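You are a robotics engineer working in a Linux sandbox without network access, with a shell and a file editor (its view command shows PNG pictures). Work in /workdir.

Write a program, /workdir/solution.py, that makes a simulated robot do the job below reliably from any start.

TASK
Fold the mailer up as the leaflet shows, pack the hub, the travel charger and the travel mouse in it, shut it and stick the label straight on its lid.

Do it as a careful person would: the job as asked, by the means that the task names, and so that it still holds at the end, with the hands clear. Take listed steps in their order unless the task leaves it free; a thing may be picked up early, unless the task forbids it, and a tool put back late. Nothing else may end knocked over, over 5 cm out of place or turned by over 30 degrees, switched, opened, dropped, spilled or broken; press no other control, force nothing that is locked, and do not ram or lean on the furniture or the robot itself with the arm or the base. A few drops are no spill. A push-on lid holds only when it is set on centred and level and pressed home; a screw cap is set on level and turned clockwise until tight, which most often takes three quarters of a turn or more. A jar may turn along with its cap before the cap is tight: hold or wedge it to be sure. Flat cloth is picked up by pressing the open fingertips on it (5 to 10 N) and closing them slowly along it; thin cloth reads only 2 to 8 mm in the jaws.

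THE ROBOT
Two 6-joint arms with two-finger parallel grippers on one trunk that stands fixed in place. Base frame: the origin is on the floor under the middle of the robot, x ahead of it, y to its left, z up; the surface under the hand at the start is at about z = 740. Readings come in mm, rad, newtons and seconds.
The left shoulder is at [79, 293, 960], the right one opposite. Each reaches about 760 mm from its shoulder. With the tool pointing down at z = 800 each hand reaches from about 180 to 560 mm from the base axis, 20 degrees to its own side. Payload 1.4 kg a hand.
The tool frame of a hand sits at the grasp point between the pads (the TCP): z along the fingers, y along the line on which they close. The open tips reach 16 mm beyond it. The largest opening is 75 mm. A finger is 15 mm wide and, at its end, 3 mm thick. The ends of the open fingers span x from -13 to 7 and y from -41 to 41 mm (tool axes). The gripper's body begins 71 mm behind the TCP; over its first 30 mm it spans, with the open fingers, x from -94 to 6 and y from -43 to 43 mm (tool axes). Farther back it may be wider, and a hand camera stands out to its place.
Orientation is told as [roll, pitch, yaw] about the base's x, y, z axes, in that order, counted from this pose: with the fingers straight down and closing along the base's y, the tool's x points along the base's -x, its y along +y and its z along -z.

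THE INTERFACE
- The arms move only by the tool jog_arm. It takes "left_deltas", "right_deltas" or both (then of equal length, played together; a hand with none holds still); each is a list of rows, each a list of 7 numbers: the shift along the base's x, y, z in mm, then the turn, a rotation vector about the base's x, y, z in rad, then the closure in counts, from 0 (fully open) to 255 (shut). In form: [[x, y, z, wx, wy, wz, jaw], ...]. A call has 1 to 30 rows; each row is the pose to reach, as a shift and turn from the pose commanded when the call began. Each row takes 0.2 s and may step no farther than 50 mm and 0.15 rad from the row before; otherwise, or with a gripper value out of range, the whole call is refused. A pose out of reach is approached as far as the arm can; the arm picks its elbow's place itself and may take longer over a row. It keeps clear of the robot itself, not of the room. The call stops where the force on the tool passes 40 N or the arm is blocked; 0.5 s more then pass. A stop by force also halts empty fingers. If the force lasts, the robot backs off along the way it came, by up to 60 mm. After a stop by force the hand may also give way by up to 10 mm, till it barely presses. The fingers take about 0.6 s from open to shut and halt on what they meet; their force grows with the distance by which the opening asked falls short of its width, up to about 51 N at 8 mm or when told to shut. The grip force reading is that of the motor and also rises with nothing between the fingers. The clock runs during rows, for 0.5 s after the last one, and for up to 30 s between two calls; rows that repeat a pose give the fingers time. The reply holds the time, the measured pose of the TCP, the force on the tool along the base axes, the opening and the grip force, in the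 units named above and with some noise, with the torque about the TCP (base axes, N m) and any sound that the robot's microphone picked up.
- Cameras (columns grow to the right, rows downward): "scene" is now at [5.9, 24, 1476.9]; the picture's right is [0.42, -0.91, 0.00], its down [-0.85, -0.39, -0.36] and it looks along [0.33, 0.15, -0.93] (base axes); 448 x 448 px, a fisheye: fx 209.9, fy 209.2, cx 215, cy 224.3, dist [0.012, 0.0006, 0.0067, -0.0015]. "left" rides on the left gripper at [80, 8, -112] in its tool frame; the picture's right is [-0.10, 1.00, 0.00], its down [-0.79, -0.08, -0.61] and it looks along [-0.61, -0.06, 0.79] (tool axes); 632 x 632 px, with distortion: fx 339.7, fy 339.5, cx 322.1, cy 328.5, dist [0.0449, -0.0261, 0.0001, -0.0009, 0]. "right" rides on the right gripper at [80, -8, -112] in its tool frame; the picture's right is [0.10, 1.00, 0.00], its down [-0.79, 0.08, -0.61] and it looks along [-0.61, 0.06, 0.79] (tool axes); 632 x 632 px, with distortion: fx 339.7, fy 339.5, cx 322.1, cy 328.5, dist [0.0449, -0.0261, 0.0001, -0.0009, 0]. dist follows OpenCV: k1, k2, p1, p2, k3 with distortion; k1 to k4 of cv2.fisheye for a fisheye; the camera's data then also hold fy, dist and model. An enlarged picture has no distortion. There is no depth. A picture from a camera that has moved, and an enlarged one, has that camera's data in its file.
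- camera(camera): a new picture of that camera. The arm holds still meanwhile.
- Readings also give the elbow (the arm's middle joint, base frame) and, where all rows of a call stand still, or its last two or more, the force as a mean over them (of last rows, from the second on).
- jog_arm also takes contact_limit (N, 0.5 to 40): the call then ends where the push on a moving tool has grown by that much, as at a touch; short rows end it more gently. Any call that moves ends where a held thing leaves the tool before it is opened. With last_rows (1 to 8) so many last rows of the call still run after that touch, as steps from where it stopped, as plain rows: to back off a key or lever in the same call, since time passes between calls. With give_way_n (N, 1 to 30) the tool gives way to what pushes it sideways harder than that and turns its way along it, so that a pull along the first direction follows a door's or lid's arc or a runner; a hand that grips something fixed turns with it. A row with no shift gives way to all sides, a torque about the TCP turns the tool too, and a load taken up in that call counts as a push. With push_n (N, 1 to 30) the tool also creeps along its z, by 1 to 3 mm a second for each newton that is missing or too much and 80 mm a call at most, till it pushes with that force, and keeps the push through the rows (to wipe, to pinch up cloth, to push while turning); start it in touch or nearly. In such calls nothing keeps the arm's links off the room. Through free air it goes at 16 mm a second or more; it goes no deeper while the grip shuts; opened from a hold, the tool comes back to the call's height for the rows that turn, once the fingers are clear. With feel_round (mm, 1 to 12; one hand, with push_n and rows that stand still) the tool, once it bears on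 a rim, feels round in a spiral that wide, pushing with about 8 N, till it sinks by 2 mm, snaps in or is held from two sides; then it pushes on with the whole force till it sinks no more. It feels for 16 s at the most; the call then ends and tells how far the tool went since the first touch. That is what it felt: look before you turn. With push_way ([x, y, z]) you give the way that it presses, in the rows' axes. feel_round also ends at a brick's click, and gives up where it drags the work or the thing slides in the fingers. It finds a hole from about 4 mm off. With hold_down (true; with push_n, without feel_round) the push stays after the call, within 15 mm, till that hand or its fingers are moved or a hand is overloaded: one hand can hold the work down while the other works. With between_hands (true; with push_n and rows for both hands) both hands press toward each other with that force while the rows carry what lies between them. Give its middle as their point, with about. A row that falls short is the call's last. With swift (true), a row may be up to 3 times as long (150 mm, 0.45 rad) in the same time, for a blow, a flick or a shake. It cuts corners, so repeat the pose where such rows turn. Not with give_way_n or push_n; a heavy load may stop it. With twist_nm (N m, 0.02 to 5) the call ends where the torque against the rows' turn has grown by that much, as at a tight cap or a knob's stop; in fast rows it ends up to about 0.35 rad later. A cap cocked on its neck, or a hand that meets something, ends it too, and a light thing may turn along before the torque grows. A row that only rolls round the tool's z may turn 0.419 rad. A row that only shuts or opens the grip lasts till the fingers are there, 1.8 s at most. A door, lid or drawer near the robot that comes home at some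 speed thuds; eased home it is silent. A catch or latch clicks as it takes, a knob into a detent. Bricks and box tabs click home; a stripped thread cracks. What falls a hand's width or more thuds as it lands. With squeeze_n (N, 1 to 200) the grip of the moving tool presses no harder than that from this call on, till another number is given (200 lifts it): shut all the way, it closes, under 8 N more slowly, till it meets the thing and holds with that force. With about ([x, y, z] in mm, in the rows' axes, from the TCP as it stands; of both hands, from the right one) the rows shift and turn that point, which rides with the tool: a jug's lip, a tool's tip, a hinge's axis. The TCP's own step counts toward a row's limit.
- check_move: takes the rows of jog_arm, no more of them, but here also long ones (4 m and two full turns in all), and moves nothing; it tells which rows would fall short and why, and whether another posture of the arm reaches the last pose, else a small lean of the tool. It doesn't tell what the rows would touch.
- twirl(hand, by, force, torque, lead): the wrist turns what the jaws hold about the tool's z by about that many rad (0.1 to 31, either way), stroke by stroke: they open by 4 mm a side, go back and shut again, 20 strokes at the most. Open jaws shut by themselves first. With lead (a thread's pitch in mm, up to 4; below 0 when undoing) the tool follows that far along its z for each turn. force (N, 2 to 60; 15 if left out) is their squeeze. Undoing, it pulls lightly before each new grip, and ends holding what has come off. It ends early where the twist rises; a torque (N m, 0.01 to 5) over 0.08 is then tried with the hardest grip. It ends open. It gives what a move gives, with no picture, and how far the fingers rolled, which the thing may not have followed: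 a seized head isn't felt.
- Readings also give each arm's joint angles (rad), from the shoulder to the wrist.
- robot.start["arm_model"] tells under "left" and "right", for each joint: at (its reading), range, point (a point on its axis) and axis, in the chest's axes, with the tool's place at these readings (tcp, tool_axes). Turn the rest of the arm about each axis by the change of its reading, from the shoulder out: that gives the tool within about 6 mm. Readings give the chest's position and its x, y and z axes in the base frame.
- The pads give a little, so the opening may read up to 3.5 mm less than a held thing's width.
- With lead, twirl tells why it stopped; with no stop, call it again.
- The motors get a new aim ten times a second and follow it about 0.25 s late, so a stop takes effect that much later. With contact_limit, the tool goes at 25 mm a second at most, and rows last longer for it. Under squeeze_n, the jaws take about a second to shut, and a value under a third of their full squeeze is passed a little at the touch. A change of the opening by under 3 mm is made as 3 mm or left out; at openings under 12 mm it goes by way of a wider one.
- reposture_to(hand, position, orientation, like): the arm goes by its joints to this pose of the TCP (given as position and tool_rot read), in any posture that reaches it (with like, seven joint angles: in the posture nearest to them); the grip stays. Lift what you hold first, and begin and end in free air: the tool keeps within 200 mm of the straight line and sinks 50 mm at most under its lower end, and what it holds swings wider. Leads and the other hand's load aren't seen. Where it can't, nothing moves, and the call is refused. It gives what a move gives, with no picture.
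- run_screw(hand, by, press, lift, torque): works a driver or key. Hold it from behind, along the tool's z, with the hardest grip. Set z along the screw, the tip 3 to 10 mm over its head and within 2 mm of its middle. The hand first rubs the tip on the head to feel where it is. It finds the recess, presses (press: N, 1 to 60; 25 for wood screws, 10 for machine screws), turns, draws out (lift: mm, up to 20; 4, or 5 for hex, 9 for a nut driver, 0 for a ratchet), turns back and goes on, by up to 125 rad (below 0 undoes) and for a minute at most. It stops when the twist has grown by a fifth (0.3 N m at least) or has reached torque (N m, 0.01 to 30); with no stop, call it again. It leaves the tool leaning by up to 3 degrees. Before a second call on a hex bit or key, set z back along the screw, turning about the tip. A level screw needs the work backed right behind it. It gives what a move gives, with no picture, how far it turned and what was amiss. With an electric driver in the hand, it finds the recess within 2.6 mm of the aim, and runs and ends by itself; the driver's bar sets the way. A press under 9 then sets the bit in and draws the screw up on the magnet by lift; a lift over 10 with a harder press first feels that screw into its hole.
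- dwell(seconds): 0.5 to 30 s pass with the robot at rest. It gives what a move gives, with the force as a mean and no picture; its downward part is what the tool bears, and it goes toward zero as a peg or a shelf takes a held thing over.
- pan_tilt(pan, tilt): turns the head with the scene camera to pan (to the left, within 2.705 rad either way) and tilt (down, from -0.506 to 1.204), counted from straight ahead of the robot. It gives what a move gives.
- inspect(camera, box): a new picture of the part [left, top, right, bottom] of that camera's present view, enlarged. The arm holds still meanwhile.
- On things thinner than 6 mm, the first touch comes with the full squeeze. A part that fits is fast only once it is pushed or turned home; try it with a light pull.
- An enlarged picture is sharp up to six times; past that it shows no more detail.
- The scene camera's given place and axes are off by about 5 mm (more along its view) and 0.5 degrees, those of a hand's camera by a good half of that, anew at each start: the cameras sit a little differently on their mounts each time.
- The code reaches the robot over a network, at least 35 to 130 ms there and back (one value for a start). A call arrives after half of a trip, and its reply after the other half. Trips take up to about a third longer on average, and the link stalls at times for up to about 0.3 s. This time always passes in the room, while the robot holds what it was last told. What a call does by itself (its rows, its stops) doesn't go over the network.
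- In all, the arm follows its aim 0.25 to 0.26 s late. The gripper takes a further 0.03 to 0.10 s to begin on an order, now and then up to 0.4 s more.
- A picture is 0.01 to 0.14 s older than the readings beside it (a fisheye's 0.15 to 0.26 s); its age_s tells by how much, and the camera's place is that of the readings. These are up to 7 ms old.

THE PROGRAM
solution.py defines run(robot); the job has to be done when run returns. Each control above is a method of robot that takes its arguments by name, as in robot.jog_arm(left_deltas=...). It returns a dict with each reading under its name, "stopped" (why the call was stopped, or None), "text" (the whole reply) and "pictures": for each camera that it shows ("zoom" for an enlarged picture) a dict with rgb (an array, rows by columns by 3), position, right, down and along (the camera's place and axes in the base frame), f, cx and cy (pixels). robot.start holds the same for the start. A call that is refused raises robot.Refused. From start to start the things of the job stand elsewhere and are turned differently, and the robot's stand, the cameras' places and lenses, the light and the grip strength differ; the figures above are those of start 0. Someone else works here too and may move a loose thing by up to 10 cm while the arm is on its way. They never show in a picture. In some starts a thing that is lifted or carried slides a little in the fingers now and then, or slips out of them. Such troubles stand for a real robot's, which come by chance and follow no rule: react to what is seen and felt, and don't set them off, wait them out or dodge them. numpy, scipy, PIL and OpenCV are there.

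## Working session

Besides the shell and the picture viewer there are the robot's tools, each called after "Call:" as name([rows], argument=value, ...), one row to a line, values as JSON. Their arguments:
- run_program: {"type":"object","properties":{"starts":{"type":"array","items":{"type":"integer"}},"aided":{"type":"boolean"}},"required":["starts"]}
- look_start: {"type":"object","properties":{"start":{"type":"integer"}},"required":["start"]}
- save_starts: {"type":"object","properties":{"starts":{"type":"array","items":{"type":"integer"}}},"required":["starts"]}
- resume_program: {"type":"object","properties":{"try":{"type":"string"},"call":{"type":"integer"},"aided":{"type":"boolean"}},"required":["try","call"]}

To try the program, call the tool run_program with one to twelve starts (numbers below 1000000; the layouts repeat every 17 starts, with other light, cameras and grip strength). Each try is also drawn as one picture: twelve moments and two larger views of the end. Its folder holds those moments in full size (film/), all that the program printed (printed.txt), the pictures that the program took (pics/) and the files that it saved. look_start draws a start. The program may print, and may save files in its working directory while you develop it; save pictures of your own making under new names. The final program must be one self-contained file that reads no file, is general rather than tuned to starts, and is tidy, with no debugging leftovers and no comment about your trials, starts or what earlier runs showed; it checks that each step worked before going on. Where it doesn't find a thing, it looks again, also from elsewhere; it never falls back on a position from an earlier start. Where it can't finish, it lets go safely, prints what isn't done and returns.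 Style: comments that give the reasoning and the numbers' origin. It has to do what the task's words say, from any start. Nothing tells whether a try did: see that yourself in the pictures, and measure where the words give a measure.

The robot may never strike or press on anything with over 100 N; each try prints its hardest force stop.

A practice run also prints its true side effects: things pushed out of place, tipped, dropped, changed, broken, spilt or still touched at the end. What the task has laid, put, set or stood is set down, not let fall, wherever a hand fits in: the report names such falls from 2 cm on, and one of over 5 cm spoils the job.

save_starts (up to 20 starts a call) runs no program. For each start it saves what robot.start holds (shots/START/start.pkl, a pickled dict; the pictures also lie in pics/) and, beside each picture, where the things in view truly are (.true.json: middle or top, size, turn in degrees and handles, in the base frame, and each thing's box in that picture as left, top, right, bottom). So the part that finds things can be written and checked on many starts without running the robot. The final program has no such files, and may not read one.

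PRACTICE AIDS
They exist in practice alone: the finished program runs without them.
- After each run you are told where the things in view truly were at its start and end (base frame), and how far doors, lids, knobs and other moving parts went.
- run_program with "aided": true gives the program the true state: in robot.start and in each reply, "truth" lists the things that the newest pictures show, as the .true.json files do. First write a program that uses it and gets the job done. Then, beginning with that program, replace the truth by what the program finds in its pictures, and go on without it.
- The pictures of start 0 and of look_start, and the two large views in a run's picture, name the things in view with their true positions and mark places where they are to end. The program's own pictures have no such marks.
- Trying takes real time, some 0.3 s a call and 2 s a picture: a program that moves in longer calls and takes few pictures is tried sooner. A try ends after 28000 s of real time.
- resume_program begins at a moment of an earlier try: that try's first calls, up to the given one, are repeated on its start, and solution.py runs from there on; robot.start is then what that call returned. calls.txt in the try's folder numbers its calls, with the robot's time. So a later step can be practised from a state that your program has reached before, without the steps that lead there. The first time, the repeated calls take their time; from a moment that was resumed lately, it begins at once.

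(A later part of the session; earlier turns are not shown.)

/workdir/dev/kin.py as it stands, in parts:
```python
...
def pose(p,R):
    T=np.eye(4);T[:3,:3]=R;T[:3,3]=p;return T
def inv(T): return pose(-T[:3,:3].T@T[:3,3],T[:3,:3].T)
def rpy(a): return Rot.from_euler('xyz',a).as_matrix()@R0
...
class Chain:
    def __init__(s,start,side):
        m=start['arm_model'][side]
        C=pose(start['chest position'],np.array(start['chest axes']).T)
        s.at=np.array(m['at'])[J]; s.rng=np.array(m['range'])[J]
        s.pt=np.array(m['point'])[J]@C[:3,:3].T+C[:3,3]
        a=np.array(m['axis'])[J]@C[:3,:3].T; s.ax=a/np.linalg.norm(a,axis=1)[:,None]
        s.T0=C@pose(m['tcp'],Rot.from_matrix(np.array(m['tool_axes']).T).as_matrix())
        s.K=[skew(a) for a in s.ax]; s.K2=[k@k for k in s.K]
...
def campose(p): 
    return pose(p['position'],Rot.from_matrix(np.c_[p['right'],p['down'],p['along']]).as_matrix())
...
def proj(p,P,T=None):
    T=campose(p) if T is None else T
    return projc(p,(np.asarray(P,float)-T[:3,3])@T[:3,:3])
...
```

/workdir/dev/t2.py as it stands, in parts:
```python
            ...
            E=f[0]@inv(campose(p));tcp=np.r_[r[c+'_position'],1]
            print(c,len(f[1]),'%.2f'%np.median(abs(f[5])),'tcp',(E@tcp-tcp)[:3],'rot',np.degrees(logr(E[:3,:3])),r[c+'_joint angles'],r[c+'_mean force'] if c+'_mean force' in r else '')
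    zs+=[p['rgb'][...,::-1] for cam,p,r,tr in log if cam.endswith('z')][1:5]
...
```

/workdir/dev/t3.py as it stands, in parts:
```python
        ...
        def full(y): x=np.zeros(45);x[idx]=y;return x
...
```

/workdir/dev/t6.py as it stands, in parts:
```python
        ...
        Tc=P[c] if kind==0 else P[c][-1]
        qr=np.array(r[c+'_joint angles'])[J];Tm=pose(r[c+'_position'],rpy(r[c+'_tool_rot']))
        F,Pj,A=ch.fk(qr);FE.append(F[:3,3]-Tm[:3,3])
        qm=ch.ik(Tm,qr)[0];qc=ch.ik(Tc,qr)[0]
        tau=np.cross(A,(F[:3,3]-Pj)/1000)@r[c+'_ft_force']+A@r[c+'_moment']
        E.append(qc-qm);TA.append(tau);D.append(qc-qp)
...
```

```bash
cd /workdir/dev; cat > t7.py <<'E'
from vis import *
import pickle,glob
np.set_printoptions(precision=1,suppress=True,linewidth=220)
log=pickle.load(open('../runs/004_start7/log.pkl','rb'))
def bp(i,u,v,ax,val):
    cam,p,r,_=log[i];T=inv(pose(r['right_position'],rpy(r['right_tool_rot'])))@campose(p)
    u=u%700*448/700;v=v%700*448/700
    d=T[:3,:3]@[(u-p['cx'])/p['f'],(v-p['cy'])/p['f'],1];o=T[:3,3]
    val=val*(np.sign(o[1]) if ax==1 else 1)
    return o+d*(val-o[ax])/d[ax]
print('side')
for n,u,v,y in [('tip+x',108,419,40),('tip-x',108,384,40),('slant',275,222,50),('curve',312,150,58),('end',325,86,62),('base',360,86,62),('plate',377,82,60),('base+x',378,419,60),('rail',436,145,45),('rail',436,390,45),('box',497,115,16),('box',497,172,16),('mot',436,182,0),('mot',600,348,0),('cam',497,665,-8),('cam',587,655,-8),('cam',535,607,-8),('stalk',531,352,0),('stalk',556,352,0)]: print(n,bp(1,u,v,1,y))
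print('zoom')
for n,u,v,y in [('tip+x',867,358,40),('tip-x',867,303,40),('sl',1000,172,45),('sl',1100,70,50),('e',1250,354,60)]: print(n,bp(2,u,v,1,y))
print('top')
for n,u,v,x in [('tip',903,880,0),('tipin',905,894,0),('o',1017,843,5),('o',1120,778,5),('o',1195,706,-90),('in',1214,873,5),('tipin',908,1229,0),('tipout',908,1241,0),('in',1030,1227,-20),('o',1025,1266,5),('o',1120,1312,0),('in',1220,1238,0),('o',1207,1362,-90),('o',1292,1364,-90)]: print(n,bp(4,u,v,0,x))
for n,u,v,x in [('rail',400,913,-85),('rail',400,1185,-85),('mot',520,955,-44),('mot',520,1131,-44)]: print(n,bp(3,u,v,0,x))
E
python3 t7.py
```

```text
side
tip+x [ 1.  40.  14.2]
tip-x [-9.8 40.  14.2]
slant [-58.9  50.  -37.4]
curve [-79.7  58.  -48.6]
end [-98.   62.  -52.5]
base [-98.   62.  -62.7]
plate [-99.5  60.  -67.8]
base+x [ -0.2  60.  -68.4]
rail [-82.8  45.  -85.9]
rail [ -8.5  45.  -86.2]
box [ -96.    16.  -106.8]
box [ -77.8   16.  -106.8]
mot [-76.1   0.  -88. ]
mot [ -21.5    0.  -142.4]
cam [  84.8   -8.  -109.5]
cam [  81.3   -8.  -139.6]
cam [  65.3   -8.  -122.1]
stalk [ -20.1    0.  -119.6]
stalk [ -20.1    0.  -127.9]
zoom
tip+x [ 1.7 40.  14.3]
tip-x [-9.3 40.  14.4]
sl [-35.4  45.  -12.5]
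sl [-55.2  50.  -32.5]
e [ -0.2  60.  -62. ]
top
tip [  0.  -40.   14.6]
tipin [  0.  -36.9  14.1]
o [  5.  -48.7 -10.3]
o [  5.  -63.2 -33.3]
o [-90.  -66.6 -52. ]
in [  5.  -42.  -54.4]
tipin [ 0.  37.4 13.4]
tipout [ 0.  40.1 13.4]
in [-20.   35.6 -15.3]
o [  5.   46.  -12.1]
o [  0.   55.8 -33.6]
in [  0.   39.3 -55.8]
o [-90.   56.3 -54.3]
o [-90.   56.7 -70.3]
rail [-85.  -42.  -74.9]
rail [-85.   37.2 -75. ]
mot [ -44.   -32.2 -113.8]
mot [ -44.    23.3 -113.9]
```

Call:
save_starts(starts=[17,18,19,20,21,22,23,24,25,26,27,28,29,30,31,32,33])

```text
shots/17: start.pkl, pics/000_scene.true.json, pics/000_right.true.json, pics/000_left.true.json
shots/18: start.pkl, pics/000_scene.true.json, pics/000_right.true.json, pics/000_left.true.json
shots/19: start.pkl, pics/000_scene.true.json, pics/000_right.true.json, pics/000_left.true.json
shots/20: start.pkl, pics/000_scene.true.json, pics/000_right.true.json, pics/000_left.true.json
shots/21: start.pkl, pics/000_scene.true.json, pics/000_right.true.json, pics/000_left.true.json
shots/22: start.pkl, pics/000_scene.true.json, pics/000_right.true.json, pics/000_left.true.json
shots/23: start.pkl, pics/000_scene.true.json, pics/000_right.true.json, pics/000_left.true.json
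shots/24: start.pkl, pics/000_scene.true.json, pics/000_right.true.json, pics/000_left.true.json
shots/25: start.pkl, pics/000_scene.true.json, pics/000_right.true.json, pics/000_left.true.json
shots/26: start.pkl, pics/000_scene.true.json, pics/000_right.true.json, pics/000_left.true.json
shots/27: start.pkl, pics/000_scene.true.json, pics/000_right.true.json, pics/000_left.true.json
shots/28: start.pkl, pics/000_scene.true.json, pics/000_right.true.json, pics/000_left.true.json
shots/29: start.pkl, pics/000_scene.true.json, pics/000_right.true.json, pics/000_left.true.json
shots/30: start.pkl, pics/000_scene.true.json, pics/000_right.true.json, pics/000_left.true.json
shots/31: start.pkl, pics/000_scene.true.json, pics/000_right.true.json, pics/000_left.true.json
shots/32: start.pkl, pics/000_scene.true.json, pics/000_right.true.json, pics/000_left.true.json
shots/33: start.pkl, pics/000_scene.true.json, pics/000_right.true.json, pics/000_left.true.json
```

```bash
cd /workdir/dev; cat > t8.py <<'E'
from vis import *
import pickle,glob
np.set_printoptions(precision=2,suppress=True,linewidth=220)
def apex(lum,u):
    K=4;w=16;x0,y0=int(u[0])-w,int(u[1])-w
    a=cv2.resize(lum[y0:y0+2*w+8,x0:x0+2*w],None,fx=K,fy=K,interpolation=cv2.INTER_CUBIC)
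    lo,hi=np.percentile(a[-8*K:],10),np.percentile(a,60)
    if hi<1.6*lo: return None
    n,lab,st,_=cv2.connectedComponentsWithStats((a<(lo+hi)/2).astype('u1'))
    i=1+st[1:,4].argmax();top=st[i,1]
    if top==0: return None
    ys,xs=np.nonzero(lab[top:top+3*K]==i)
    return np.array([x0+(xs.mean()+.5)/K-.5,y0+top/K-.5])
for c in['left','right']:
    A=[]
    for s in range(34):
        d=pickle.load(open(f'../shots/{s}/start.pkl','rb'));p=d['pictures'][c]
        X=inv(pose(d[c+'_position'],rpy(d[c+'_tool_rot'])))@campose(p)
        P=np.array([[5.5,-39,15.7],[5.5,39,15.7]])
        u=[apex(p['rgb'].mean(-1).astype('f4'),x) for x in proj(p,P,X)]
        if u[0] is None or u[1] is None: continue
        o=least_squares(lambda x:(proj(p,P+x,X)-u).ravel(),np.zeros(3))
        if o.cost<1: A.append(np.r_[o.x,o.fun[1]])
    A=np.array(A);print(c,len(A),np.median(A,0),A.mean(0),A.std(0));print(X.round(4).tolist())
E
python3 t8.py
```

```text
left 26 [ 1.03  0.1  -2.18  0.03] [ 0.93 -0.22 -2.08  0.08] [2.82 1.62 3.32 0.35]
[[-0.0992, -0.7855, -0.6109, 79.3609], [0.9951, -0.0778, -0.0616, 7.309], [0.0009, -0.614, 0.7893, -112.1699], [0.0, 0.0, 0.0, 1.0]]
right 29 [ 1.44  1.04 -2.34  0.06] [ 1.39  1.27 -2.73  0.04] [2.75 1.68 2.67 0.31]
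[[0.0969, -0.7853, -0.6115, 80.5941], [0.9953, 0.0765, 0.0594, -6.6632], [0.0002, -0.6143, 0.789, -112.6068], [0.0, 0.0, 0.0, 1.0]]
```

```bash
mkdir -p /workdir/src; cd /workdir/src; cat > a_base.py <<'E'
"""Fold a roll-end mailer, pack three things in it, shut it and label it.

Lengths are mm. Angles are degrees, except joint angles and rotation vectors (rad).
"""
import cv2
import numpy as np
from numpy.lib.stride_tricks import sliding_window_view
from scipy.ndimage import map_coordinates
from scipy.optimize import least_squares
from scipy.spatial.transform import Rotation

TABLE_Z = 740.0
LEFT, RIGHT = 1, -1                 # a side is the sign of y on that side
SIDES = (LEFT, RIGHT)
UP = np.array([0.0, 0.0, 1.0])


class Stuck(Exception):
    """A step did not work, nor did trying it again."""


# ---------------------------------------------------------------- geometry

def turn(vector):
    return cv2.Rodrigues(np.asarray(vector, float))[0]


def turn_vector(matrix):
    return Rotation.from_matrix(matrix).as_rotvec()


def about(axis, degrees):
    return turn(np.radians(degrees) * np.asarray(axis, float))


def pose(place, axes=np.eye(3)):
    out = np.eye(4)
    out[:3, :3], out[:3, 3] = axes, place
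    return out


def invert(frame):
    return pose(-frame[:3, :3].T @ frame[:3, 3], frame[:3, :3].T)


def carry(frame, points):
    return np.asarray(points, float) @ frame[:3, :3].T + frame[:3, 3]


def nudge(six):
    return pose(six[:3], turn(six[3:6]))


def blend(a, b, share):
    swing = turn_vector(b[:3, :3] @ a[:3, :3].T)
    return pose(a[:3, 3] + share * (b[:3, 3] - a[:3, 3]), turn(share * swing) @ a[:3, :3])


def apart(a, b):
    """Distance (mm) and angle (rad) between two poses."""
    cosine = (np.sum(a[:3, :3] * b[:3, :3]) - 1) / 2
    return np.linalg.norm(a[:3, 3] - b[:3, 3]), np.arccos(np.clip(cosine, -1, 1))


def on_table(x, y, heading):
    return pose([x, y, TABLE_Z], about(UP, heading))


def unit(vector):
    vector = np.asarray(vector, float)
    return vector / (np.linalg.norm(vector, axis=-1, keepdims=True) + 1e-12)


def cos(degrees):
    return np.cos(np.radians(degrees))


def sin(degrees):
    return np.sin(np.radians(degrees))


def bearing(vector):
    return np.degrees(np.arctan2(vector[1], vector[0]))


def wrap(degrees, period=360):
    return (degrees + period / 2) % period - period / 2


# ---------------------------------------------------------------- pictures

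class Picture:
    """A camera's picture with its lens, and the pose that the camera is believed to have had."""

    def __init__(self, data, frame=None):
        self.data, self.rgb = data, data["rgb"]
        axes = Rotation.from_matrix(np.c_[data["right"], data["down"], data["along"]])
        self.told = pose(data["position"], axes.as_matrix())
        self.frame = self.told if frame is None else frame

    def pixels(self, points, frame=None):
        data = self.data
        x, y, z = np.moveaxis(carry(invert(self.frame if frame is None else frame), points), -1, 0)
        k = data.get("dist")
        if data.get("model") == "fisheye":
            r = np.hypot(x, y) + 1e-9
            t = np.arctan2(r, z)
            scale = (t + k[0] * t ** 3 + k[1] * t ** 5 + k[2] * t ** 7 + k[3] * t ** 9) / r
            a, b = x * scale, y * scale
        else:
            a, b = x / np.maximum(z, 1e-3), y / np.maximum(z, 1e-3)
            if k is not None:
                r2 = np.minimum(a * a + b * b, 2.2)     # the polynomial holds only up to the corners
                scale = 1 + k[0] * r2 + k[1] * r2 ** 2 + k[4] * r2 ** 3
                a, b = (a * scale + 2 * k[2] * a * b + k[3] * (r2 + 2 * a * a),
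                        b * scale + k[2] * (r2 + 2 * b * b) + 2 * k[3] * a * b)
        # cx and cy count from a pixel's corner, array indices from its middle.
        return np.stack([data["cx"] - 0.5 + data["f"] * a,
                         data["cy"] - 0.5 + data.get("fy", data["f"]) * b], -1)

    def logs(self, blur=0.8):
        """Logarithms of red, green and blue: their differences don't depend on light or shade."""
        return np.log(cv2.GaussianBlur(self.rgb.astype(np.float32), (0, 0), blur) + 2)

    def sample(self, image, points):
        """The values of an image of this picture's size at a grid of points in the room."""
        at = self.pixels(points).astype(np.float32)
        return cv2.remap(image, at[..., 0], at[..., 1], cv2.INTER_LINEAR, borderValue=(np.nan,) * 3)

E
cat > b_card.py <<'E'

# ---------------------------------------------------------------- the mailer
# Its frame lies on the table under the middle of its floor: x toward the lid, y to the left, z up.
# The measures are those of the blank, taken from pictures of it straightened to the table's plane.

CARD = 2.8                          # thickness; the creases turn about its middle
FLOOR_X, FLOOR_Y = 56.5, 103.2      # from the middle to the creases of the walls
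WALL = 57.0                         # from a wall's crease to its top
LID, TUCK = 110.0, 50.4
EAR_Y, WING_Y = 100.0, 92.0         # creases of the ears and of the lid's wings
RIM, INNER = 7.0, 55.0              # top strip and inner leaf of a double side wall

# The left half of the blank's outline, from the tuck flap round to the thumb notch.
OUTLINE = np.array([
    (273.9, 0), (273.9, 67), (271, 77), (263.5, 84.4), (253.5, 87.3), (224, 87.3), (223, 92), (217, 92),
    (200, 140), (163, 140), (145.8, 130.3), (130.1, 118.4), (119.8, 105.3), (115.5, 92), (113.5, 92),
    (113, 100), (111.6, 101), (109.8, 127), (95.8, 152.3), (63, 152.3), (58.2, 149), (58.1, 160),
    (54.2, 160), (51.1, 222.2), (-51.1, 222.2), (-54.2, 160), (-58.1, 160), (-58.2, 149), (-63, 152.3),
    (-95.8, 152.3), (-109.8, 127), (-111.6, 101), (-113.4, 100), (-113.4, 11), (-105.5, 8), (-102, 0)])
OUTLINE = np.r_[OUTLINE, OUTLINE[-2:0:-1] * [1, -1]]


def edge_points(corners, spacing, shortest=10.0):
    """Points along the edges of an anticlockwise polygon, and the outward normal at each."""
    points, normals = [], []
    for a, b in zip(corners, np.roll(corners, -1, 0)):
        length, way = np.linalg.norm(b - a), unit(b - a)
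        if length >= shortest:
            for t in np.linspace(2.5, length - 2.5, max(2, int(length / spacing))):
                points.append([*(a + way * t), 0])
                normals.append([way[1], -way[0], 0])
    return np.array(points), np.array(normals)

E
cat > c_arm.py <<'E'

# ---------------------------------------------------------------- the arms

JOINTS = [0, 1, 3, 4, 5, 6]         # the third of the seven readings is no joint
STRAIGHT_DOWN = np.diag([-1.0, 1.0, -1.0])
TIP = pose([0, 0, 16])              # poses of a hand are those of the point between its fingers' ends
FULL_OPENING = 75.0
# Joint angles with the hand high up and outside the head camera's view of the table.
PARKED = np.array([-0.55, -0.05, 1.75, 1.40, 1.57, -0.5])
# N m for each rad that a joint lags behind its command, from pressing on the table.
STIFFNESS = np.array([80.0, 80.0, 80.0, 10.0, 10.0, 10.0])

# An arm's errors: the pose of its foot (6 numbers), the zero of each joint (6), the seat of its
# camera (6) and the sag of each joint (6, rad per N m). USUAL and SPREAD are what is expected.
FOOT, ZERO, SEAT, SAG = (slice(i, i + 6) for i in range(0, 24, 6))
USUAL = np.r_[np.zeros(18), 0, 0.001, 0.0003, 0.007, 0.007, 0]
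SPREAD = np.r_[15, 15, 10, 0.02, 0.02, 1e-6, 0.02, 0.02, 0.02, 0.06, 0.06, 0.06,
               3, 3, 4, 0.006, 0.006, 0.006, 1e-6, 0.0005, 0.0007, 0.002, 0.002, 1e-6]
PLAY = np.array([1.5, 0.5, 0.25, 0.3, 0.55, 0.4]) / 1000    # half the backlash of each gear
LINK_KG = np.array([1.47, 0.98, 0.47, 0.4, 0.6])            # rough; the sag is fitted against them


def hand(yaw=0.0, lean=0.0, toward=0.0):
    """Axes of a hand whose camera looks along yaw, leant so that its fingers point toward a bearing."""
    return about([sin(toward), -cos(toward), 0], lean) @ about(UP, yaw) @ STRAIGHT_DOWN


class Arm:
    def __init__(self, start, side):
        self.side, self.name = side, "left" if side == LEFT else "right"
        model = start["arm_model"][self.name]
        chest = pose(start["chest position"], np.transpose(start["chest axes"]))
        self.zero = np.array(model["at"])[JOINTS]
        self.low, self.high = np.array(model["range"])[JOINTS].T + [[0.02], [-0.02]]
        self.points = carry(chest, np.array(model["point"])[JOINTS])
        self.axes = unit(np.array(model["axis"])[JOINTS] @ chest[:3, :3].T)
        self.tool = chest @ pose(model["tcp"], Rotation.from_matrix(np.transpose(model["tool_axes"])).as_matrix())
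        self.errors = USUAL.copy()
        self.sightings = []
        self.finger_ends = []
        self.opening = FULL_OPENING
        self.read(start)
        self.mount = invert(self.reading) @ Picture(start["pictures"][self.name]).told
        self.goal = self.joints.copy()      # where the joints are meant to be ...
        self.push = np.zeros(3)             # ... the force meant for the fingertips there ...
        self.command = self.reading         # ... and the pose of the TCP that was asked for that
        self.slack = np.zeros(6)            # how far each link trails its motor within the backlash

    def read(self, reply):
        turned = Rotation.from_euler("xyz", reply[self.name + "_tool_rot"]).as_matrix()
        self.reading = pose(reply[self.name + "_position"], turned @ STRAIGHT_DOWN)
        self.gap = reply[self.name + "_opening"]
        self.force = np.array(reply.get(self.name + "_mean force", reply[self.name + "_ft_force"]))
        # The pose is read more finely than the joints are, so the joints are worked out from it.
        coarse = np.array(reply[self.name + "_joint angles"])[JOINTS]
        self.joints = self.solve(self.reading, coarse, lambda q: self.chain(q)[0], limited=False)[0]

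    def chain(self, joints):
        """The TCP's pose as it would be read, and a point on and the direction of each joint's axis."""
        axes, place = np.eye(3), np.zeros(3)
        points, ways = np.empty((6, 3)), np.empty((6, 3))
        for i in range(6):
            points[i], ways[i] = axes @ self.points[i] + place, axes @ self.axes[i]
            axes = axes @ turn(self.axes[i] * (joints[i] - self.zero[i]))
            place = points[i] - axes @ self.points[i]
        return pose(place, axes) @ self.tool, points, ways

    def weight(self, joints):
        """The torque of the arm's own weight on each joint."""
        tool, points, ways = self.chain(joints)
        middles = np.r_[(points[1:4] + points[2:5]) / 2, points[5:], [carry(tool, [-44, 0, -90])]]
        mass = np.cumsum(LINK_KG[::-1])[::-1, None]
        lever = np.cumsum((middles * LINK_KG[:, None])[::-1], 0)[::-1] - mass * points[1:]
        return np.r_[0, 0.00981 * (lever[:, 0] * ways[1:, 1] - lever[:, 1] * ways[1:, 0])]

    def tip_at(self, joints, errors=None):
        """Where the fingertips truly are when the joints read so."""
        errors = self.errors if errors is None else errors
        foot = pose(self.points[0]) @ nudge(errors[FOOT]) @ pose(-self.points[0])
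        return foot @ self.chain(joints + errors[ZERO] + errors[SAG] * self.weight(joints))[0] @ TIP

    def camera_seat(self, errors=None):
        return invert(TIP) @ self.mount @ nudge((self.errors if errors is None else errors)[SEAT])

    @property
    def tip(self):
        return self.tip_at(self.joints - self.slack)

    @property
    def aim(self):
        return self.tip_at(self.goal)

    def solve(self, target, joints, forward=None, limited=True):
        """Joint angles near the given ones for a pose, and by how much (mm) they miss it."""
        forward = forward or self.tip_at
        for _ in range(40):
            now = forward(joints)
            # A turn is weighed by the 200 mm from the wrist to the fingers.
            miss = np.r_[target[:3, 3] - now[:3, 3], 200 * turn_vector(target[:3, :3] @ now[:3, :3].T)]
            if miss @ miss < 0.002:
                break
            tool, points, ways = self.chain(joints)
            slopes = np.c_[np.cross(ways, tool[:3, 3] - points), 200 * ways]
            step = np.linalg.solve(slopes @ slopes.T + 25 * np.eye(6), slopes @ miss)
            joints = joints + step * min(1, 0.4 / (abs(step).max() + 1e-9))
            if limited:
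                joints = np.clip(joints, self.low, self.high)
        return joints, np.linalg.norm(miss)

    def posture(self, target):
        """Joint angles for a pose with the elbow up and the wrist unflipped, or None if out of reach."""
        way = target[:2, 3] - self.points[0, :2]
        seed = np.array([-self.side * np.arctan2(way[1], way[0]), 0.6, 1.6, 0.8, 1.57, 0.0])
        joints, miss = self.solve(target, seed)
        return joints if miss < 1 else None

    def asked(self, joints, push):
        """The pose to command so that the soft joints press with that force where they are stopped."""
        tool, points, ways = self.chain(joints)
        if not push.any():
            return tool
        torques = np.cross(ways, (tool @ TIP)[:3, 3] - points) @ push / 1000
        return self.chain(np.clip(joints + torques / STIFFNESS, self.low, self.high))[0]

    # A plan is a list of steps (joints, push, opening), one for each 0.2 s.

    def along(self, poses, speed=100.0, push=(0, 0, 0), opening=None):
        """Plan straight lines through the poses at a speed (mm/s); push and opening may be one for each."""
        pushes = np.broadcast_to(np.asarray(push, float), (len(poses), 3))
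        openings = np.broadcast_to(self.opening if opening is None else opening, len(poses))
        plan, joints, last = [], self.goal, (self.aim, self.push, self.opening)
        for now in zip(poses, pushes, openings):
            far, wide = apart(last[0], now[0])
            # A push grows by 3 N a step at most, so that it doesn't come as a blow.
            count = int(np.ceil(max(max(far, 200 * wide) / (0.2 * speed), np.linalg.norm(now[1] - last[1]) / 3, 1)))
            for share in np.arange(1, count + 1) / count:
                joints, miss = self.solve(blend(last[0], now[0], share), joints)
                if miss > 6:
                    raise Stuck(f"the {self.name} hand can't reach {np.round(now[0][:3, 3])}")
                plan.append((joints, last[1] + share * (now[1] - last[1]), last[2] + share * (now[2] - last[2])))
            last = now
        return plan

    def swing(self, joints, opening=None):
        """Plan a move through free air by the joints."""
        count = int(np.ceil(abs(joints - self.goal).max() / 0.12)) + 1
        opening = self.opening if opening is None else opening
        return [(self.goal + (joints - self.goal) * i / count, np.zeros(3), opening) for i in range(1, count + 1)]


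class Rig:
    """The robot, with the errors of its arms and cameras taken out."""

    def __init__(self, robot):
        self.robot = robot
        self.arms = {side: Arm(robot.start, side) for side in SIDES}
        self.reply = robot.start
        self.head = None                # the head camera's whole picture; the head then stays put

    def note(self, reply):
        self.reply = reply
        for arm in self.arms.values():
            arm.read(reply)
        return reply

    def anchor(self, arm):
        """Command the pose that the arm is in: rows count from the command, so it has to be known."""
        turned = Rotation.from_matrix(arm.reading[:3, :3] @ STRAIGHT_DOWN).as_euler("xyz")
        arm.command, arm.goal, arm.push = arm.reading, arm.joints.copy(), np.zeros(3)
        try:
            self.note(self.robot.reposture_to(hand=arm.name, position=arm.command[:3, 3].tolist(),
                                              orientation=turned.tolist(),
                                              like=self.reply[arm.name + "_joint angles"]))
        except self.robot.Refused:
            pass                        # the reading is within a millimetre or two of the command

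    def play(self, plans, **options):
        """Run the plans {arm: plan} together. Returns what was heard meanwhile."""
        count = max(len(plan) for plan in plans.values())
        steps = {arm: [(arm.command, arm.opening)] for arm in plans}
        for i in range(count):
            ends = {arm: plan[min(i, len(plan) - 1)] for arm, plan in plans.items()}
            asked = {arm: arm.asked(*end[:2]) for arm, end in ends.items()}
            # A row may step 50 mm and 0.15 rad.
            parts = int(max(max(np.divide(apart(steps[arm][-1][0], asked[arm]), (48, 0.145))) for arm in plans)) + 1
            for arm, (joints, push, opening) in ends.items():
                last = steps[arm][-1][0]
                steps[arm] += [(blend(last, asked[arm], (k + 1) / parts), opening) for k in range(parts)]
                arm.slack = np.clip(arm.slack + joints - arm.goal, -PLAY, PLAY)
                arm.goal, arm.push, arm.opening = joints, push, opening
        heard = ""
        for first in range(1, len(next(iter(steps.values()))), 30):
            rows = {}
            for arm in plans:
                part = steps[arm][first:first + 30]
                rows[arm.name + "_deltas"] = [
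                    [*(to[:3, 3] - arm.command[:3, 3]).tolist(),
                     *turn_vector(to[:3, :3] @ arm.command[:3, :3].T).tolist(),
                     float(np.clip(255 * (1 - opening / FULL_OPENING), 0, 255))] for to, opening in part]
                arm.command = part[-1][0]
            reply = self.note(self.robot.jog_arm(**rows, **options))
            heard += reply["text"]
            if reply["stopped"]:
                for arm in plans:
                    self.anchor(arm)
                raise Stuck(f"a move was stopped: {reply['stopped']}")
        return heard

    def move(self, arm, poses, speed=100.0, push=(0, 0, 0), opening=None, **options):
        return self.play({arm: arm.along(poses, speed, push, opening)}, **options)

    def rest(self, seconds=0.5):
        self.note(self.robot.dwell(seconds=seconds))

    def aim_head(self, pan=0.0, tilt=1.1):
        self.note(self.robot.pan_tilt(pan=pan, tilt=tilt))
        self.rest()
        self.head = Picture(self.robot.camera(camera="scene")["pictures"]["scene"])

    def look(self, points):
        """An enlarged picture from the head that takes in the points."""
        at = self.head.pixels(points)
        size = self.head.rgb.shape[0]
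        half = min(max(np.ptp(at, axis=0).max() / 2 + 2, 20), size / 2)
        middle = np.clip((at.min(0) + at.max(0)) / 2, half, size - half)
        box = [int(v) for v in np.r_[middle - half, middle + half].round()]
        return Picture(self.robot.inspect(camera="scene", box=box)["pictures"]["zoom"], self.head.frame)

    def look_from(self, arm):
        data = self.robot.camera(camera=arm.name)["pictures"][arm.name]
        return Picture(data, arm.tip @ arm.camera_seat())

E
cat > d_blank.py <<'E'

# ---------------------------------------------------------------- the flat blank as a gauge
# The blank's outline is large, flat and known, so a picture of it tells where the camera was.

CELL = 4.0                          # the table is mapped in cells of this size, over the arms' reach
MAP_X, MAP_Y = np.arange(120, 800, CELL), np.arange(-680, 600, CELL)
# Logarithms of red/blue and red/green of the brown card, over those of the grey table.
CARD_TINT = np.array([0.52, 0.20])
# The corner of each open fingertip that is topmost in the hand camera's picture.
FINGER_ENDS = np.array([[5.5, -39.7, -0.3], [5.5, 39.7, -0.3]])


def grid(xs, ys, z):
    x, y = np.meshgrid(xs, ys, indexing="ij")
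    return np.stack([x, y, np.full(x.shape, z)], -1)


def tints(logs):
    return np.stack([logs[..., 0] - logs[..., 2], logs[..., 0] - logs[..., 1]], -1)


def spot_blank(picture):
    """(x, y, heading) of the blank to a cell and a few degrees, and how much of it was seen."""
    tint = tints(picture.sample(picture.logs(), grid(MAP_X, MAP_Y, TABLE_Z)))
    middle = tint[(MAP_X > 320) & (MAP_X < 680)][:, abs(MAP_Y + 50) < 450].reshape(-1, 2)
    tint -= np.nanpercentile(middle, 35, axis=0)
    card = (np.linalg.norm((tint - CARD_TINT) / [0.28, 0.10], axis=-1) < 1).astype(np.float32)
    reach = int(310 / CELL)
    card = cv2.copyMakeBorder(card, reach, reach, reach, reach, cv2.BORDER_CONSTANT)
    best = (0.0, None)
    for heading in range(-180, 180, 3):
        corners = OUTLINE @ about(UP, heading)[:2, :2].T / CELL + reach
        shape = cv2.fillPoly(np.zeros((2 * reach + 1,) * 2, np.float32), [corners[:, ::-1].round().astype(np.int32)], 1)
        # Card just outside the outline counts against a place.
        score = cv2.matchTemplate(card, (2 * shape - cv2.dilate(shape, np.ones((9, 9)))) / shape.sum(), cv2.TM_CCORR)
        i, j = np.unravel_index(score.argmax(), score.shape)
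        if score[i, j] > best[0]:
            best = (score[i, j], np.array([MAP_X[i], MAP_Y[j], heading]))
    return best[1], best[0]


def find_outline(picture, logs, camera, reach):
    """Outline points of the blank, the pixels within reach where brown turns to grey, and the normals."""
    points, normals = edge_points(OUTLINE, 6.0)
    # Of a cut edge that faces the camera it is the lower rim that borders on the table.
    points[:, 2] = np.where(np.sum((camera[:3, 3] - points) * normals, 1) > 0, 0, CARD)
    at = picture.pixels(points, camera)
    along = picture.pixels(points + np.cross(UP, normals), camera) - at
    across = unit(np.c_[-along[:, 1], along[:, 0]])
    steps = np.arange(-reach - 4, reach + 4.1, 0.5)
    lines = np.moveaxis(at[:, None] + across[:, None] * steps[:, None], -1, 0)[::-1]
    brown = map_coordinates(logs[..., 0] - logs[..., 2], lines, order=1, cval=np.nan)
    light = map_coordinates(logs[..., 1], lines, order=1)
    kernel = -np.arange(-8, 9) * np.exp(-np.arange(-8, 9) ** 2 / 12.5)
    drop = np.nan_to_num(sliding_window_view(brown, 17, 1) @ (kernel / kernel[:8].sum()))
    drop[light[:, 16:] < light[:, :-16] - 0.35] = 0         # that is the edge of a dark finger
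    rows, top = np.arange(len(at)), drop.argmax(1).clip(1, drop.shape[1] - 2)
    before, peak, after = (drop[rows, top + k] for k in (-1, 0, 1))
    fine = 0.5 * (before - after) / (before - 2 * peak + after - 1e-9)
    good = (peak > 0.15) & (abs(fine) <= 0.6) & (before > 0) & (after > 0)
    # In the logarithms a blurred edge lies 0.3 pixels inside the card.
    found = at + across * (steps[top + 8] + fine / 2 + 0.3)[:, None]
    return points[good], found[good], across[good]


def fit_outline(picture, camera_for, spread, reaches):
    """Fit the numbers that camera_for turns into the camera's pose in the blank's frame.

    Returns them with the covariance of that pose, or None if the outline wasn't found."""
    logs, spread = picture.logs(), np.asarray(spread, float)
    numbers = np.zeros(len(spread))
    for reach in reaches:
        points, found, across = find_outline(picture, logs, camera_for(numbers), reach)
        if len(points) < 70:                                # of some 250
            return None

        def misses(camera):
            return np.sum((picture.pixels(points, camera) - found) * across, 1)
        numbers = least_squares(lambda x: np.r_[misses(camera_for(x)), x / spread * reach ** 2 / 200], numbers,
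                                loss="cauchy", f_scale=reach / 5, x_scale=spread, ftol=1e-4).x
    camera = camera_for(numbers)
    if np.median(abs(misses(camera))) > 0.6:
        return None
    slopes = np.array([(misses(camera @ nudge(step)) - misses(camera)) / 1e-4 for step in 1e-4 * np.eye(6)])
    return numbers, np.linalg.inv(slopes @ slopes.T) * 0.5 ** 2


def finger_end(picture, near):
    """The pixel at the top of the dark fingertip near the given one; None against a dark ground."""
    zoom, half = 4, 16
    left, top = int(near[0]) - half, int(near[1]) - half
    patch = picture.rgb[top:top + 2 * half + 8, left:left + 2 * half].mean(-1)
    patch = cv2.resize(patch, None, fx=zoom, fy=zoom, interpolation=cv2.INTER_CUBIC)
    dark, light = np.percentile(patch[-8 * zoom:], 10), np.percentile(patch, 60)
    if light < 1.6 * dark:
        return None
    _, blobs, stats, _ = cv2.connectedComponentsWithStats((patch < (dark + light) / 2).astype(np.uint8))
    finger = 1 + stats[1:, cv2.CC_STAT_AREA].argmax()
    row = stats[finger, cv2.CC_STAT_TOP]
    columns = np.nonzero(blobs[row:row + 3 * zoom] == finger)[1]
    return np.array([left + (columns.mean() + 0.5) / zoom, top + row / zoom]) - 0.5 if row else None


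def sight_blank(arm, picture, blank):
    """Learn about an arm's errors from its camera's picture of the blank, which lies at a known pose."""
    ends = [finger_end(picture, near) for near in picture.pixels(FINGER_ENDS, arm.camera_seat())]
    if all(end is not None for end in ends):
        arm.finger_ends.append(ends)
    guess = invert(blank) @ picture.frame
    # At first the camera may be off by 8 degrees, which is 48 pixels.
    reaches = (50, 40, 30, 20, 10, 5, 3, 3) if len(arm.sightings) < 3 else (20, 10, 5, 3, 3)
    fit = fit_outline(picture, lambda x: guess @ nudge(x), [10, 10, 10, 0.08, 0.08, 0.08], reaches)
    if fit is None:
        return False
    # The model of the arm is itself good to 0.3 mm and a thousandth of a rad.
    weights = np.linalg.cholesky(np.linalg.inv(fit[1] + np.diag([0.3] * 3 + [0.001] * 3) ** 2)).T
    arm.sightings.append((arm.joints - arm.slack, invert(blank @ guess @ nudge(fit[0])), weights))

    def misses(errors):
        seat, out = arm.camera_seat(errors), [(errors - USUAL) / SPREAD]
        for joints, into_camera, weight in arm.sightings:
            off = into_camera @ arm.tip_at(joints, errors) @ seat
            out.append(weight @ np.r_[off[:3, 3], off[2, 1], off[0, 2], off[1, 0]])
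        if arm.finger_ends:
            out.append((picture.pixels(FINGER_ENDS, seat) - np.median(arm.finger_ends, 0)).ravel() / 0.3)
        return np.concatenate(out)
    arm.errors = least_squares(misses, arm.errors, loss="soft_l1", f_scale=2, x_scale=SPREAD, ftol=1e-3).x
    return True

E
cat > e_job.py <<'E'

# ---------------------------------------------------------------- the job

# (yaw, lean, toward) of the right hand for its pictures of the blank; the left one mirrors them.
# They span the postures in which the hands then work.
GAUGE_VIEWS = [(20, 10, 40), (-45, 20, 40), (-20, 35, 90), (45, 40, 80), (95, 30, 100), (135, 15, 60),
               (80, 30, 10), (10, 35, 0)]


def mirrored(side, yaw, lean=0.0, toward=0.0):
    """Axes given for the right hand, for the hand of either side."""
    return hand(-side * yaw, lean, -side * toward)


class Bench(Rig):
    """Finding the blank and gauging the arms by it."""

    def __init__(self, robot):
        super().__init__(robot)
        self.place = None               # x, y and heading of the mailer

    @property
    def box(self):
        return on_table(*self.place)

    def park(self, *arms):
        self.play({arm: arm.swing(PARKED, FULL_OPENING) for arm in arms})

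    def overview(self):
        return self.look(grid(MAP_X[[15, -1]], MAP_Y[[15, -5]], TABLE_Z).reshape(-1, 3))

    def look_at_blank(self):
        return self.look(carry(self.box, np.c_[OUTLINE * 1.1, np.zeros(len(OUTLINE))]))

    def gauge_head(self):
        """Find the blank, and correct the head camera's height and tilt so that it lies flat on the table."""
        self.place, seen = spot_blank(self.overview())
        if seen < 0.6:
            return False
        picture = self.look_at_blank()

        def head(x):
            return pose(picture.told[:3, 3] + x[3] * UP, turn([x[4], x[5], 0]) @ picture.told[:3, :3])
        fit = fit_outline(picture, lambda x: invert(on_table(*(self.place + x[:3]))) @ head(x),
                          [20, 20, 5, 8, 0.01, 0.01], (14, 8, 4, 3, 3))
        if fit is not None:
            self.place, self.head.frame = self.place + fit[0][:3], head(fit[0])
        return fit is not None

    def find_blank(self):
        """Measure where the flat blank lies now, and return how far that is from where it was."""
        before = self.place
        for anew in (False, True, True):
            if anew:
                place, seen = spot_blank(self.overview())
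                self.place = place if seen > 0.4 else before
            picture = self.look_at_blank()
            fit = fit_outline(picture, lambda x: invert(on_table(*(self.place + x))) @ picture.frame,
                              [30, 30, 10], (20, 12, 6, 3, 3))
            if fit is not None:
                self.place = self.place + fit[0]
                return np.hypot(np.linalg.norm(self.place[:2] - before[:2]), 3 * wrap(self.place[2] - before[2]))
        raise Stuck("the blank can't be found")

    def gauge_arm(self, arm, views):
        """Show the blank to a hand's camera from several sides."""
        middle = carry(self.box, [50, 0, 0])
        for view in views:
            axes = mirrored(arm.side, *view)
            # The fingers leave the picture free around 20 degrees off the tool's axis.
            sight = axes @ [-sin(20), 0, cos(20)]
            place = middle - 320 * sight - axes @ arm.camera_seat()[:3, 3]
            place = np.clip(place, [230, -300, TABLE_Z + 130], [520, 300, TABLE_Z + 220])
            home = np.r_[arm.points[0, :2] + [250, -arm.side * 150], place[2]]
            for share in (0, 0.25, 0.5, 0.75):
                joints = arm.posture(pose(place + share * (home - place), axes))
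                if joints is not None:
                    plan = arm.swing(joints, FULL_OPENING)
                    self.play({arm: plan + plan[-1:] * 3})
                    sight_blank(arm, self.look_from(arm), self.box)
                    break

E
cat > ../dev/harness.py <<'E'
"""dev only: loads src/*.py, adds checkpoints + logging"""
import glob,os,pickle,time,sys
for f in sorted(glob.glob('/workdir/src/*.py')): exec(compile(open(f).read(),f,'exec'))
np.set_printoptions(precision=1,suppress=True,linewidth=200)
SH={'front wall':'F','back wall':'B','lid':'lid','tuck flap':'tuck','left front ear':'LFe','right front ear':'RFe','left back ear':'LBe','right back ear':'RBe','left outer wall':'Lo','left wall top':'Lt','left inner wall':'Li','right outer wall':'Ro','right wall top':'Rt','right inner wall':'Ri','left lid wing':'Lw','right lid wing':'Rw'}
def log(*a):
    with open('log.txt','a') as f: print(*a,file=f)
class Counted:
    def __init__(s,r,n): s._r=r;s.n=n;s.Refused=r.Refused;s.start=r.start;s.truth=r.start.get('truth');s.t=r.start.get('t');s.calls=[]
    def __getattr__(s,k):
        def f(**kw):
            r=getattr(s._r,k)(**kw);s.n+=1;s.truth=r.get('truth',s.truth);s.t=r.get('t',s.t)
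            for l in r['text'].split('\n'):
                if 'sound' in l or 'heard' in l or 'stop' in l or 'short' in l: log('   #',s.n,l)
            return r
        return f
def truth(job):
    o=[]
    for t in job.robot.truth or []:
        n=t['name']
        if n=='mailer': o.insert(0,f"box {t['centre']} {wrap(t['yaw']+90):.0f} tilt {t['tilt']}")
        elif 'now' in t and n[7:] in SH: o.append(f"{SH[n[7:]]}={t['now']:.0f}")
    return ' '.join(o[:1]+sorted(o[1:]))
def state(job,tag):
    o=f'[{job.robot.n} t={job.robot.t}] {tag}: '+truth(job)
    for a in job.arms.values():
        B=invert(job.box)
        if abs(a.goal-PARKED).max()>.05: o+=f'\n      {a.name[0]} aim {(B@a.aim)[:3,3]} off {(B@a.tip)[:3,3]-(B@a.aim)[:3,3]} F {a.force} gap {a.gap}'
    log(o)
def snap(job,tag,w=230,c=(20,0,20),hands=()):
    p=job.look(carry(job.box,np.array(c)+[[0,w,0],[0,-w,0]]));keep(job,p,tag);tr=list(job.robot.truth or [])
    for s in hands:
        keep(job,job.look_from(job.arms[s]),tag+'_'+job.arms[s].name[0]);tr+=[t for t in job.robot.truth or [] if t['name'] not in [x['name'] for x in tr]]
    job.robot.truth=tr
    state(job,tag);return p
def keep(job,p,tag):
    os.makedirs('snaps',exist_ok=True);n=f'snaps/{job.robot.n:04d}_{tag}'
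    cv2.imwrite(n+'.png',p.rgb[...,::-1])
    pickle.dump(dict(data={k:v for k,v in p.data.items() if k!='rgb'},frame=p.frame,truth=job.robot.truth,place=job.place,folds=dict(getattr(job,'folds',{})),arms={s:dict(joints=a.joints,slack=a.slack,errors=a.errors,gap=a.gap,goal=a.goal) for s,a in job.arms.items()}),open(n+'.pkl','wb'))
def ck(job,tag):
    job.rest();r=job.robot;job.robot=None
    os.makedirs('/workdir/ck',exist_ok=True)
    key='%s_%s_%s'%(job.reply['t'],job.reply['left_position'],job.reply['right_position'])
    pickle.dump((job,r.n),open(f'/workdir/ck/{os.path.basename(os.getcwd())}_{r.n}_t{job.reply["t"]}.pkl','wb'));job.robot=r
    log('CHECKPOINT',tag,os.path.basename(os.getcwd()),r.n)
def begin(robot,cls):
    if robot.start.get('t',1)==0: return cls(Counted(robot,0)),True
    st=os.path.basename(os.getcwd()).split('_')[1]
    c=sorted(glob.glob(f'/workdir/ck/*_{st}_*.pkl'),key=lambda f:(abs(float(f.split('_t')[-1][:-4])-robot.start['t']),-os.path.getmtime(f)))
    job,n=pickle.load(open(c[0],'rb'));job.__class__=cls;job.robot=Counted(robot,n);log('RESUMED',c[0],robot.start['t']);job.note(robot.start)
    return job,False
E
cat > ../solution.py <<'E'
import sys;sys.path.insert(0,'/workdir/dev')
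from harness import *
def run(robot):
    j,fresh=begin(robot,Bench);L,R=j.arms[LEFT],j.arms[RIGHT]
    for a in (L,R): j.anchor(a)
    j.park(L,R);j.aim_head();log(j.gauge_head(),j.place,truth(j))
    for a in (L,R):
        j.gauge_arm(a,GAUGE_VIEWS);j.park(a);log(len(a.sightings),len(a.finger_ends),a.errors*np.where(SPREAD<.5,1000,1))
        for q,ic,w in a.sightings:
            T=a.tip_at(q);S=invert(ic)@invert(a.camera_seat());log('   ',S[:3,3]-T[:3,3])
    log(j.find_blank(),j.place,j.robot.t)
    ck(j,'cal')
    # press tests
    for a in (L,R):
        T=j.box@pose([0,a.side*40,CARD],mirrored(a.side,45,20,45))
        j.play({a:a.swing(a.posture(pose([0,0,80])@T),0)})
        j.move(a,[pose([0,0,8])@T]);state(j,'above')
        for F in [(0,0,-2),(0,0,-5),(0,0,-10),(4,0,-10),(0,4,-10),(0,0,-20),(0,0,-5),(0,0,-2)]:
            p=a.along([T],30,F);j.play({a:p+p[-1:]*4});state(j,str(F))
            qc=a.solve(a.command,a.joints,lambda q:a.chain(q)[0])[0];t,P,A=a.chain(a.joints)
            log('        dq',(qc-a.joints)*1000,'tau*10',-10*(np.cross(A,(t[:3,3]-P)/1000)@a.force+A@j.reply[a.name+'_moment']))
        snap(j,'press',hands=[a.side])
        j.move(a,[pose([0,0,100])@T]);j.park(a)
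E
```

```text
(no output)
```

Call:
run_program(starts=[1], aided=true)

```text
start 1: the program crashed; ended at 86 s after 52 calls; force stops 1, the hardest at 43 N; side effects: kit box is still touched; picture: runs/008_start1/film.png
truly, at the start (base frame, mm): mailer middle [419.0, 37.0, 741.0], turned -91.0 degrees; hub middle [558.0, 265.0, 748.0], turned -106.0 degrees; mailer inside top [423.0, 37.0, 743.0], turned -91.0 degrees; travel charger middle [346.0, -248.0, 751.0], turned -26.0 degrees; travel mouse middle [473.0, 427.0, 752.0], turned -119.0 degrees; label middle [657.0, -173.0, 815.0], turned -52.0 degrees; mailer right front ear middle [333.0, -86.0, 741.0], turned to -0.0 degrees (shut 90.0, open 0.0); mailer right wall top middle [416.0, -127.0, 741.0], turned to 0.0 degrees (shut 90.0, open 0.0); mailer right outer wall middle [417.0, -95.0, 741.0], turned to -0.0 degrees (shut 90.0, open 0.0); mailer right inner wall middle [416.0, -158.0, 741.0], turned to 0.0 degrees (shut 90.0, open 0.0); mailer left front ear middle [337.0, 163.0, 741.0], turned to -0.0 degrees (shut 90.0, open 0.0); mailer front wall middle [334.0, 39.0, 741.0], turned to 0.0 degrees (shut 90.0, open 0.0); mailer left outer wall middle [421.0, 169.0, 741.0], turned to -0.0 degrees (shut 90.0, open 0.0); mailer left wall top middle [421.0, 201.0, 741.0], turned to 0.0 degrees (shut 90.0, open 0.0); mailer left inner wall middle [421.0, 232.0, 741.0], turned to 0.0 degrees (shut 90.0, open 0.0); mailer right back ear middle [500.0, -89.0, 741.0], turned to 0.0 degrees (shut 90.0, open 0.0)
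truly, at the end (base frame, mm): mailer middle [418.0, 36.0, 741.0], turned -91.0 degrees; hub middle [558.0, 265.0, 748.0], turned -106.0 degrees; mailer inside top [422.0, 36.0, 743.0], turned -91.0 degrees; travel charger middle [346.0, -248.0, 751.0], turned -26.0 degrees; label middle [657.0, -173.0, 815.0], turned -52.0 degrees; mailer left outer wall middle [420.0, 168.0, 742.0], turned to 0.0 degrees (shut 90.0, open 0.0); mailer front wall middle [333.0, 38.0, 742.0], turned to 0.0 degrees (shut 90.0, open 0.0); mailer back wall middle [503.0, 35.0, 742.0], turned to 0.0 degrees (shut 90.0, open 0.0); mailer left front ear middle [336.0, 162.0, 742.0], turned to 0.0 degrees (shut 90.0, open 0.0); mailer left back ear middle [503.0, 160.0, 742.0], turned to 0.0 degrees (shut 90.0, open 0.0); mailer left wall top middle [420.0, 200.0, 742.0], turned to -0.0 degrees (shut 90.0, open 0.0); mailer left inner wall middle [421.0, 232.0, 742.0], turned to -0.0 degrees (shut 90.0, open 0.0); mailer lid middle [587.0, 34.0, 742.0], turned to -0.0 degrees (shut 90.0, open 0.0); mailer right outer wall middle [416.0, -96.0, 742.0], turned to 0.0 degrees (shut 90.0, open 0.0); mailer left lid wing middle [589.0, 147.0, 742.0], turned to 0.0 degrees (shut 90.0, open 0.0); mailer right front ear middle [333.0, -87.0, 742.0], turned to 0.0 degrees (shut 90.0, open 0.0)
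truly, parts that move: mailer right front ear turns from 90 (shut) to 0 (open) degrees: -0 at the start, -0 to -0 on the way, 0 at the end; mailer right wall top turns from 90 (shut) to 0 (open) degrees: 0 at the start, 0 to 0 on the way, 0 at the end; mailer right outer wall turns from 90 (shut) to 0 (open) degrees: -0 at the start, -0 to -0 on the way, 0 at the end; mailer right inner wall turns from 90 (shut) to 0 (open) degrees: 0 at the start, 0 to 0 on the way, 0 at the end; mailer left front ear turns from 90 (shut) to 0 (open) degrees: -0 at the start, -0 to -0 on the way, 0 at the end; mailer front wall turns from 90 (shut) to 0 (open) degrees: 0 at the start, 0 to 0 on the way, 0 at the end; mailer left outer wall turns from 90 (shut) to 0 (open) degrees: -0 at the start, -0 to -0 on the way, 0 at the end; mailer left wall top turns from 90 (shut) to 0 (open) degrees: 0 at the start, 0 to 0 on the way, -0 at the end
Traceback (most recent call last):
  File "solution.py", line 19, in run
    p=a.along([T],30,F);j.play({a:p+p[-1:]*4});state(j,str(F))
                        ~~~~~~^^^^^^^^^^^^^^^^
  File "/workdir/src/c_arm.py", line 206, in play
    raise Stuck(f"a move was stopped: {reply['stopped']}")
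harness.Stuck: a move was stopped: stopped in row 5 (left hand): the force on the tool passed its limit at 43 N (the readings are from after the stop); the commanded pose is now the measured one
```

```bash
cd /workdir; cat $(ls -d runs/* | tail -1)/log.txt
```

```text
True [422.8  31.5  -1.4] box [419.0, 37.0, 741.0] -1 tilt 0 LFe=-0 Li=0 Lo=-0 Lt=0 RFe=-0 Ri=0 Rt=0
8 8 [ 23.3  -2.2  -3.6   3.8 -19.6  -0.    3.8   3.7  12.5  52.7  -7.   24.9   0.9   0.5   5.1  -8.8   1.2   2.5  -0.    0.6   0.4   6.4   7.1   0. ]
    [-0.2 -1.2  0.1]
    [ 0.1 -0.1 -0.1]
    [0.3 0.5 0.3]
    [-0.1 -0.5 -0.1]
    [-0.4  0.4 -0.1]
    [-0.1 -0.1 -0.3]
    [ 0.4 -0.4  0.3]
    [0.1 0.8 0.2]
8 8 [  9.5   2.7  -4.4  -2.2 -12.1  -0.   -1.2  -8.    9.6  26.1  36.2 -47.1  -1.9   1.2  -0.2  -1.   -0.8   4.3   0.    0.6   0.4   6.6   7.    0. ]
    [-0.4  0.9  0. ]
    [-0.2 -0.1 -0.3]
    [ 0.4 -0.1  0.4]
    [ 0.  -0.2 -0.1]
    [-0.1 -0.5  0.1]
    [-0.5  0.8 -0.3]
    [0.3 0.4 0.2]
    [ 0.4 -1.2  0.3]
0.2990998931219164 [423.1  31.6  -1.4] 71.5
CHECKPOINT cal 008_start1 44
[46 t=77.2] above: box [419.0, 37.0, 741.0] -1 tilt 0 B=-0 F=0 LBe=0 LFe=-0 Li=0 Lo=-0 Lt=0 Lw=0 Ro=-0 lid=-0
      l aim [ 0.  40.  10.8] off [0.1 1.3 2.8] F [-2.6  2.   2.6] gap 0.0
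[47 t=79.0] (0, 0, -2): box [419.0, 37.0, 741.0] -1 tilt 0 B=-0 F=0 LBe=0 LFe=0 Li=0 Lo=0 Lt=0 RFe=-0 Ro=-0 lid=-0
      l aim [ 0.  40.   2.8] off [-4.1  3.7  0.1] F [-2.6  1.4  7.7] gap 0.0
        dq [  0.1  11.4   8.5 -14.2  -1.    2.3] tau*10 [-1.1 24.3  5.9 -3.7  0.4 -0.3]
[48 t=80.6] (0, 0, -5): box [419.0, 37.0, 741.0] -1 tilt 0 B=0 F=0 LBe=0 LFe=0 Li=0 Lo=0 Lt=0 RFe=0 Ro=-0 lid=-0
      l aim [ 0.  40.   2.8] off [-5.4  4.6 -2.3] F [-1.6  1.4 23.1] gap 0.0
        dq [ 0.6 21.7 15.3  6.8  0.9  2.6] tau*10 [ 1.  85.5 44.3  4.4  0.5 -0. ]
[49 t=82.4] (0, 0, -10): box [419.0, 37.0, 741.0] -1 tilt 0 B=0 F=0 LBe=0 LFe=0 Li=-0 Lo=0 Lt=-0 RFe=0 Ro=0 lid=-0
      l aim [ 0.  40.   2.8] off [-10.4   8.2  -9.7] F [-2.6  1.4 35.5] gap 0.0
        dq [ 4.3 32.2 22.8 39.8  9.5  2.9] tau*10 [ -1.  130.7  66.7   6.7   1.3  -0.4]
[50 t=84.2] (4, 0, -10): box [419.0, 37.0, 741.0] -1 tilt 0 B=0 F=0 LBe=0 LFe=0 Li=-0 Lo=0 Lt=-0 RFe=0 Ro=0 lid=-0
      l aim [ 0.  40.   2.8] off [-5.3  7.9 -6.2] F [-6.3  0.2 30.9] gap 0.0
        dq [ -2.9  32.    4.3 -33.5  46.5  -8.6] tau*10 [-13.7 107.8  46.7  -1.    7.   -2.2]
   # 51 stops so far: 1, the hardest at 43 N
   # 51 stopped in row 5 (left hand): the force on the tool passed its limit at 43 N (the readings are from after the stop); the commanded pose is now the measured one
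   # 52 stops so far: 1, the hardest at 43 N
```

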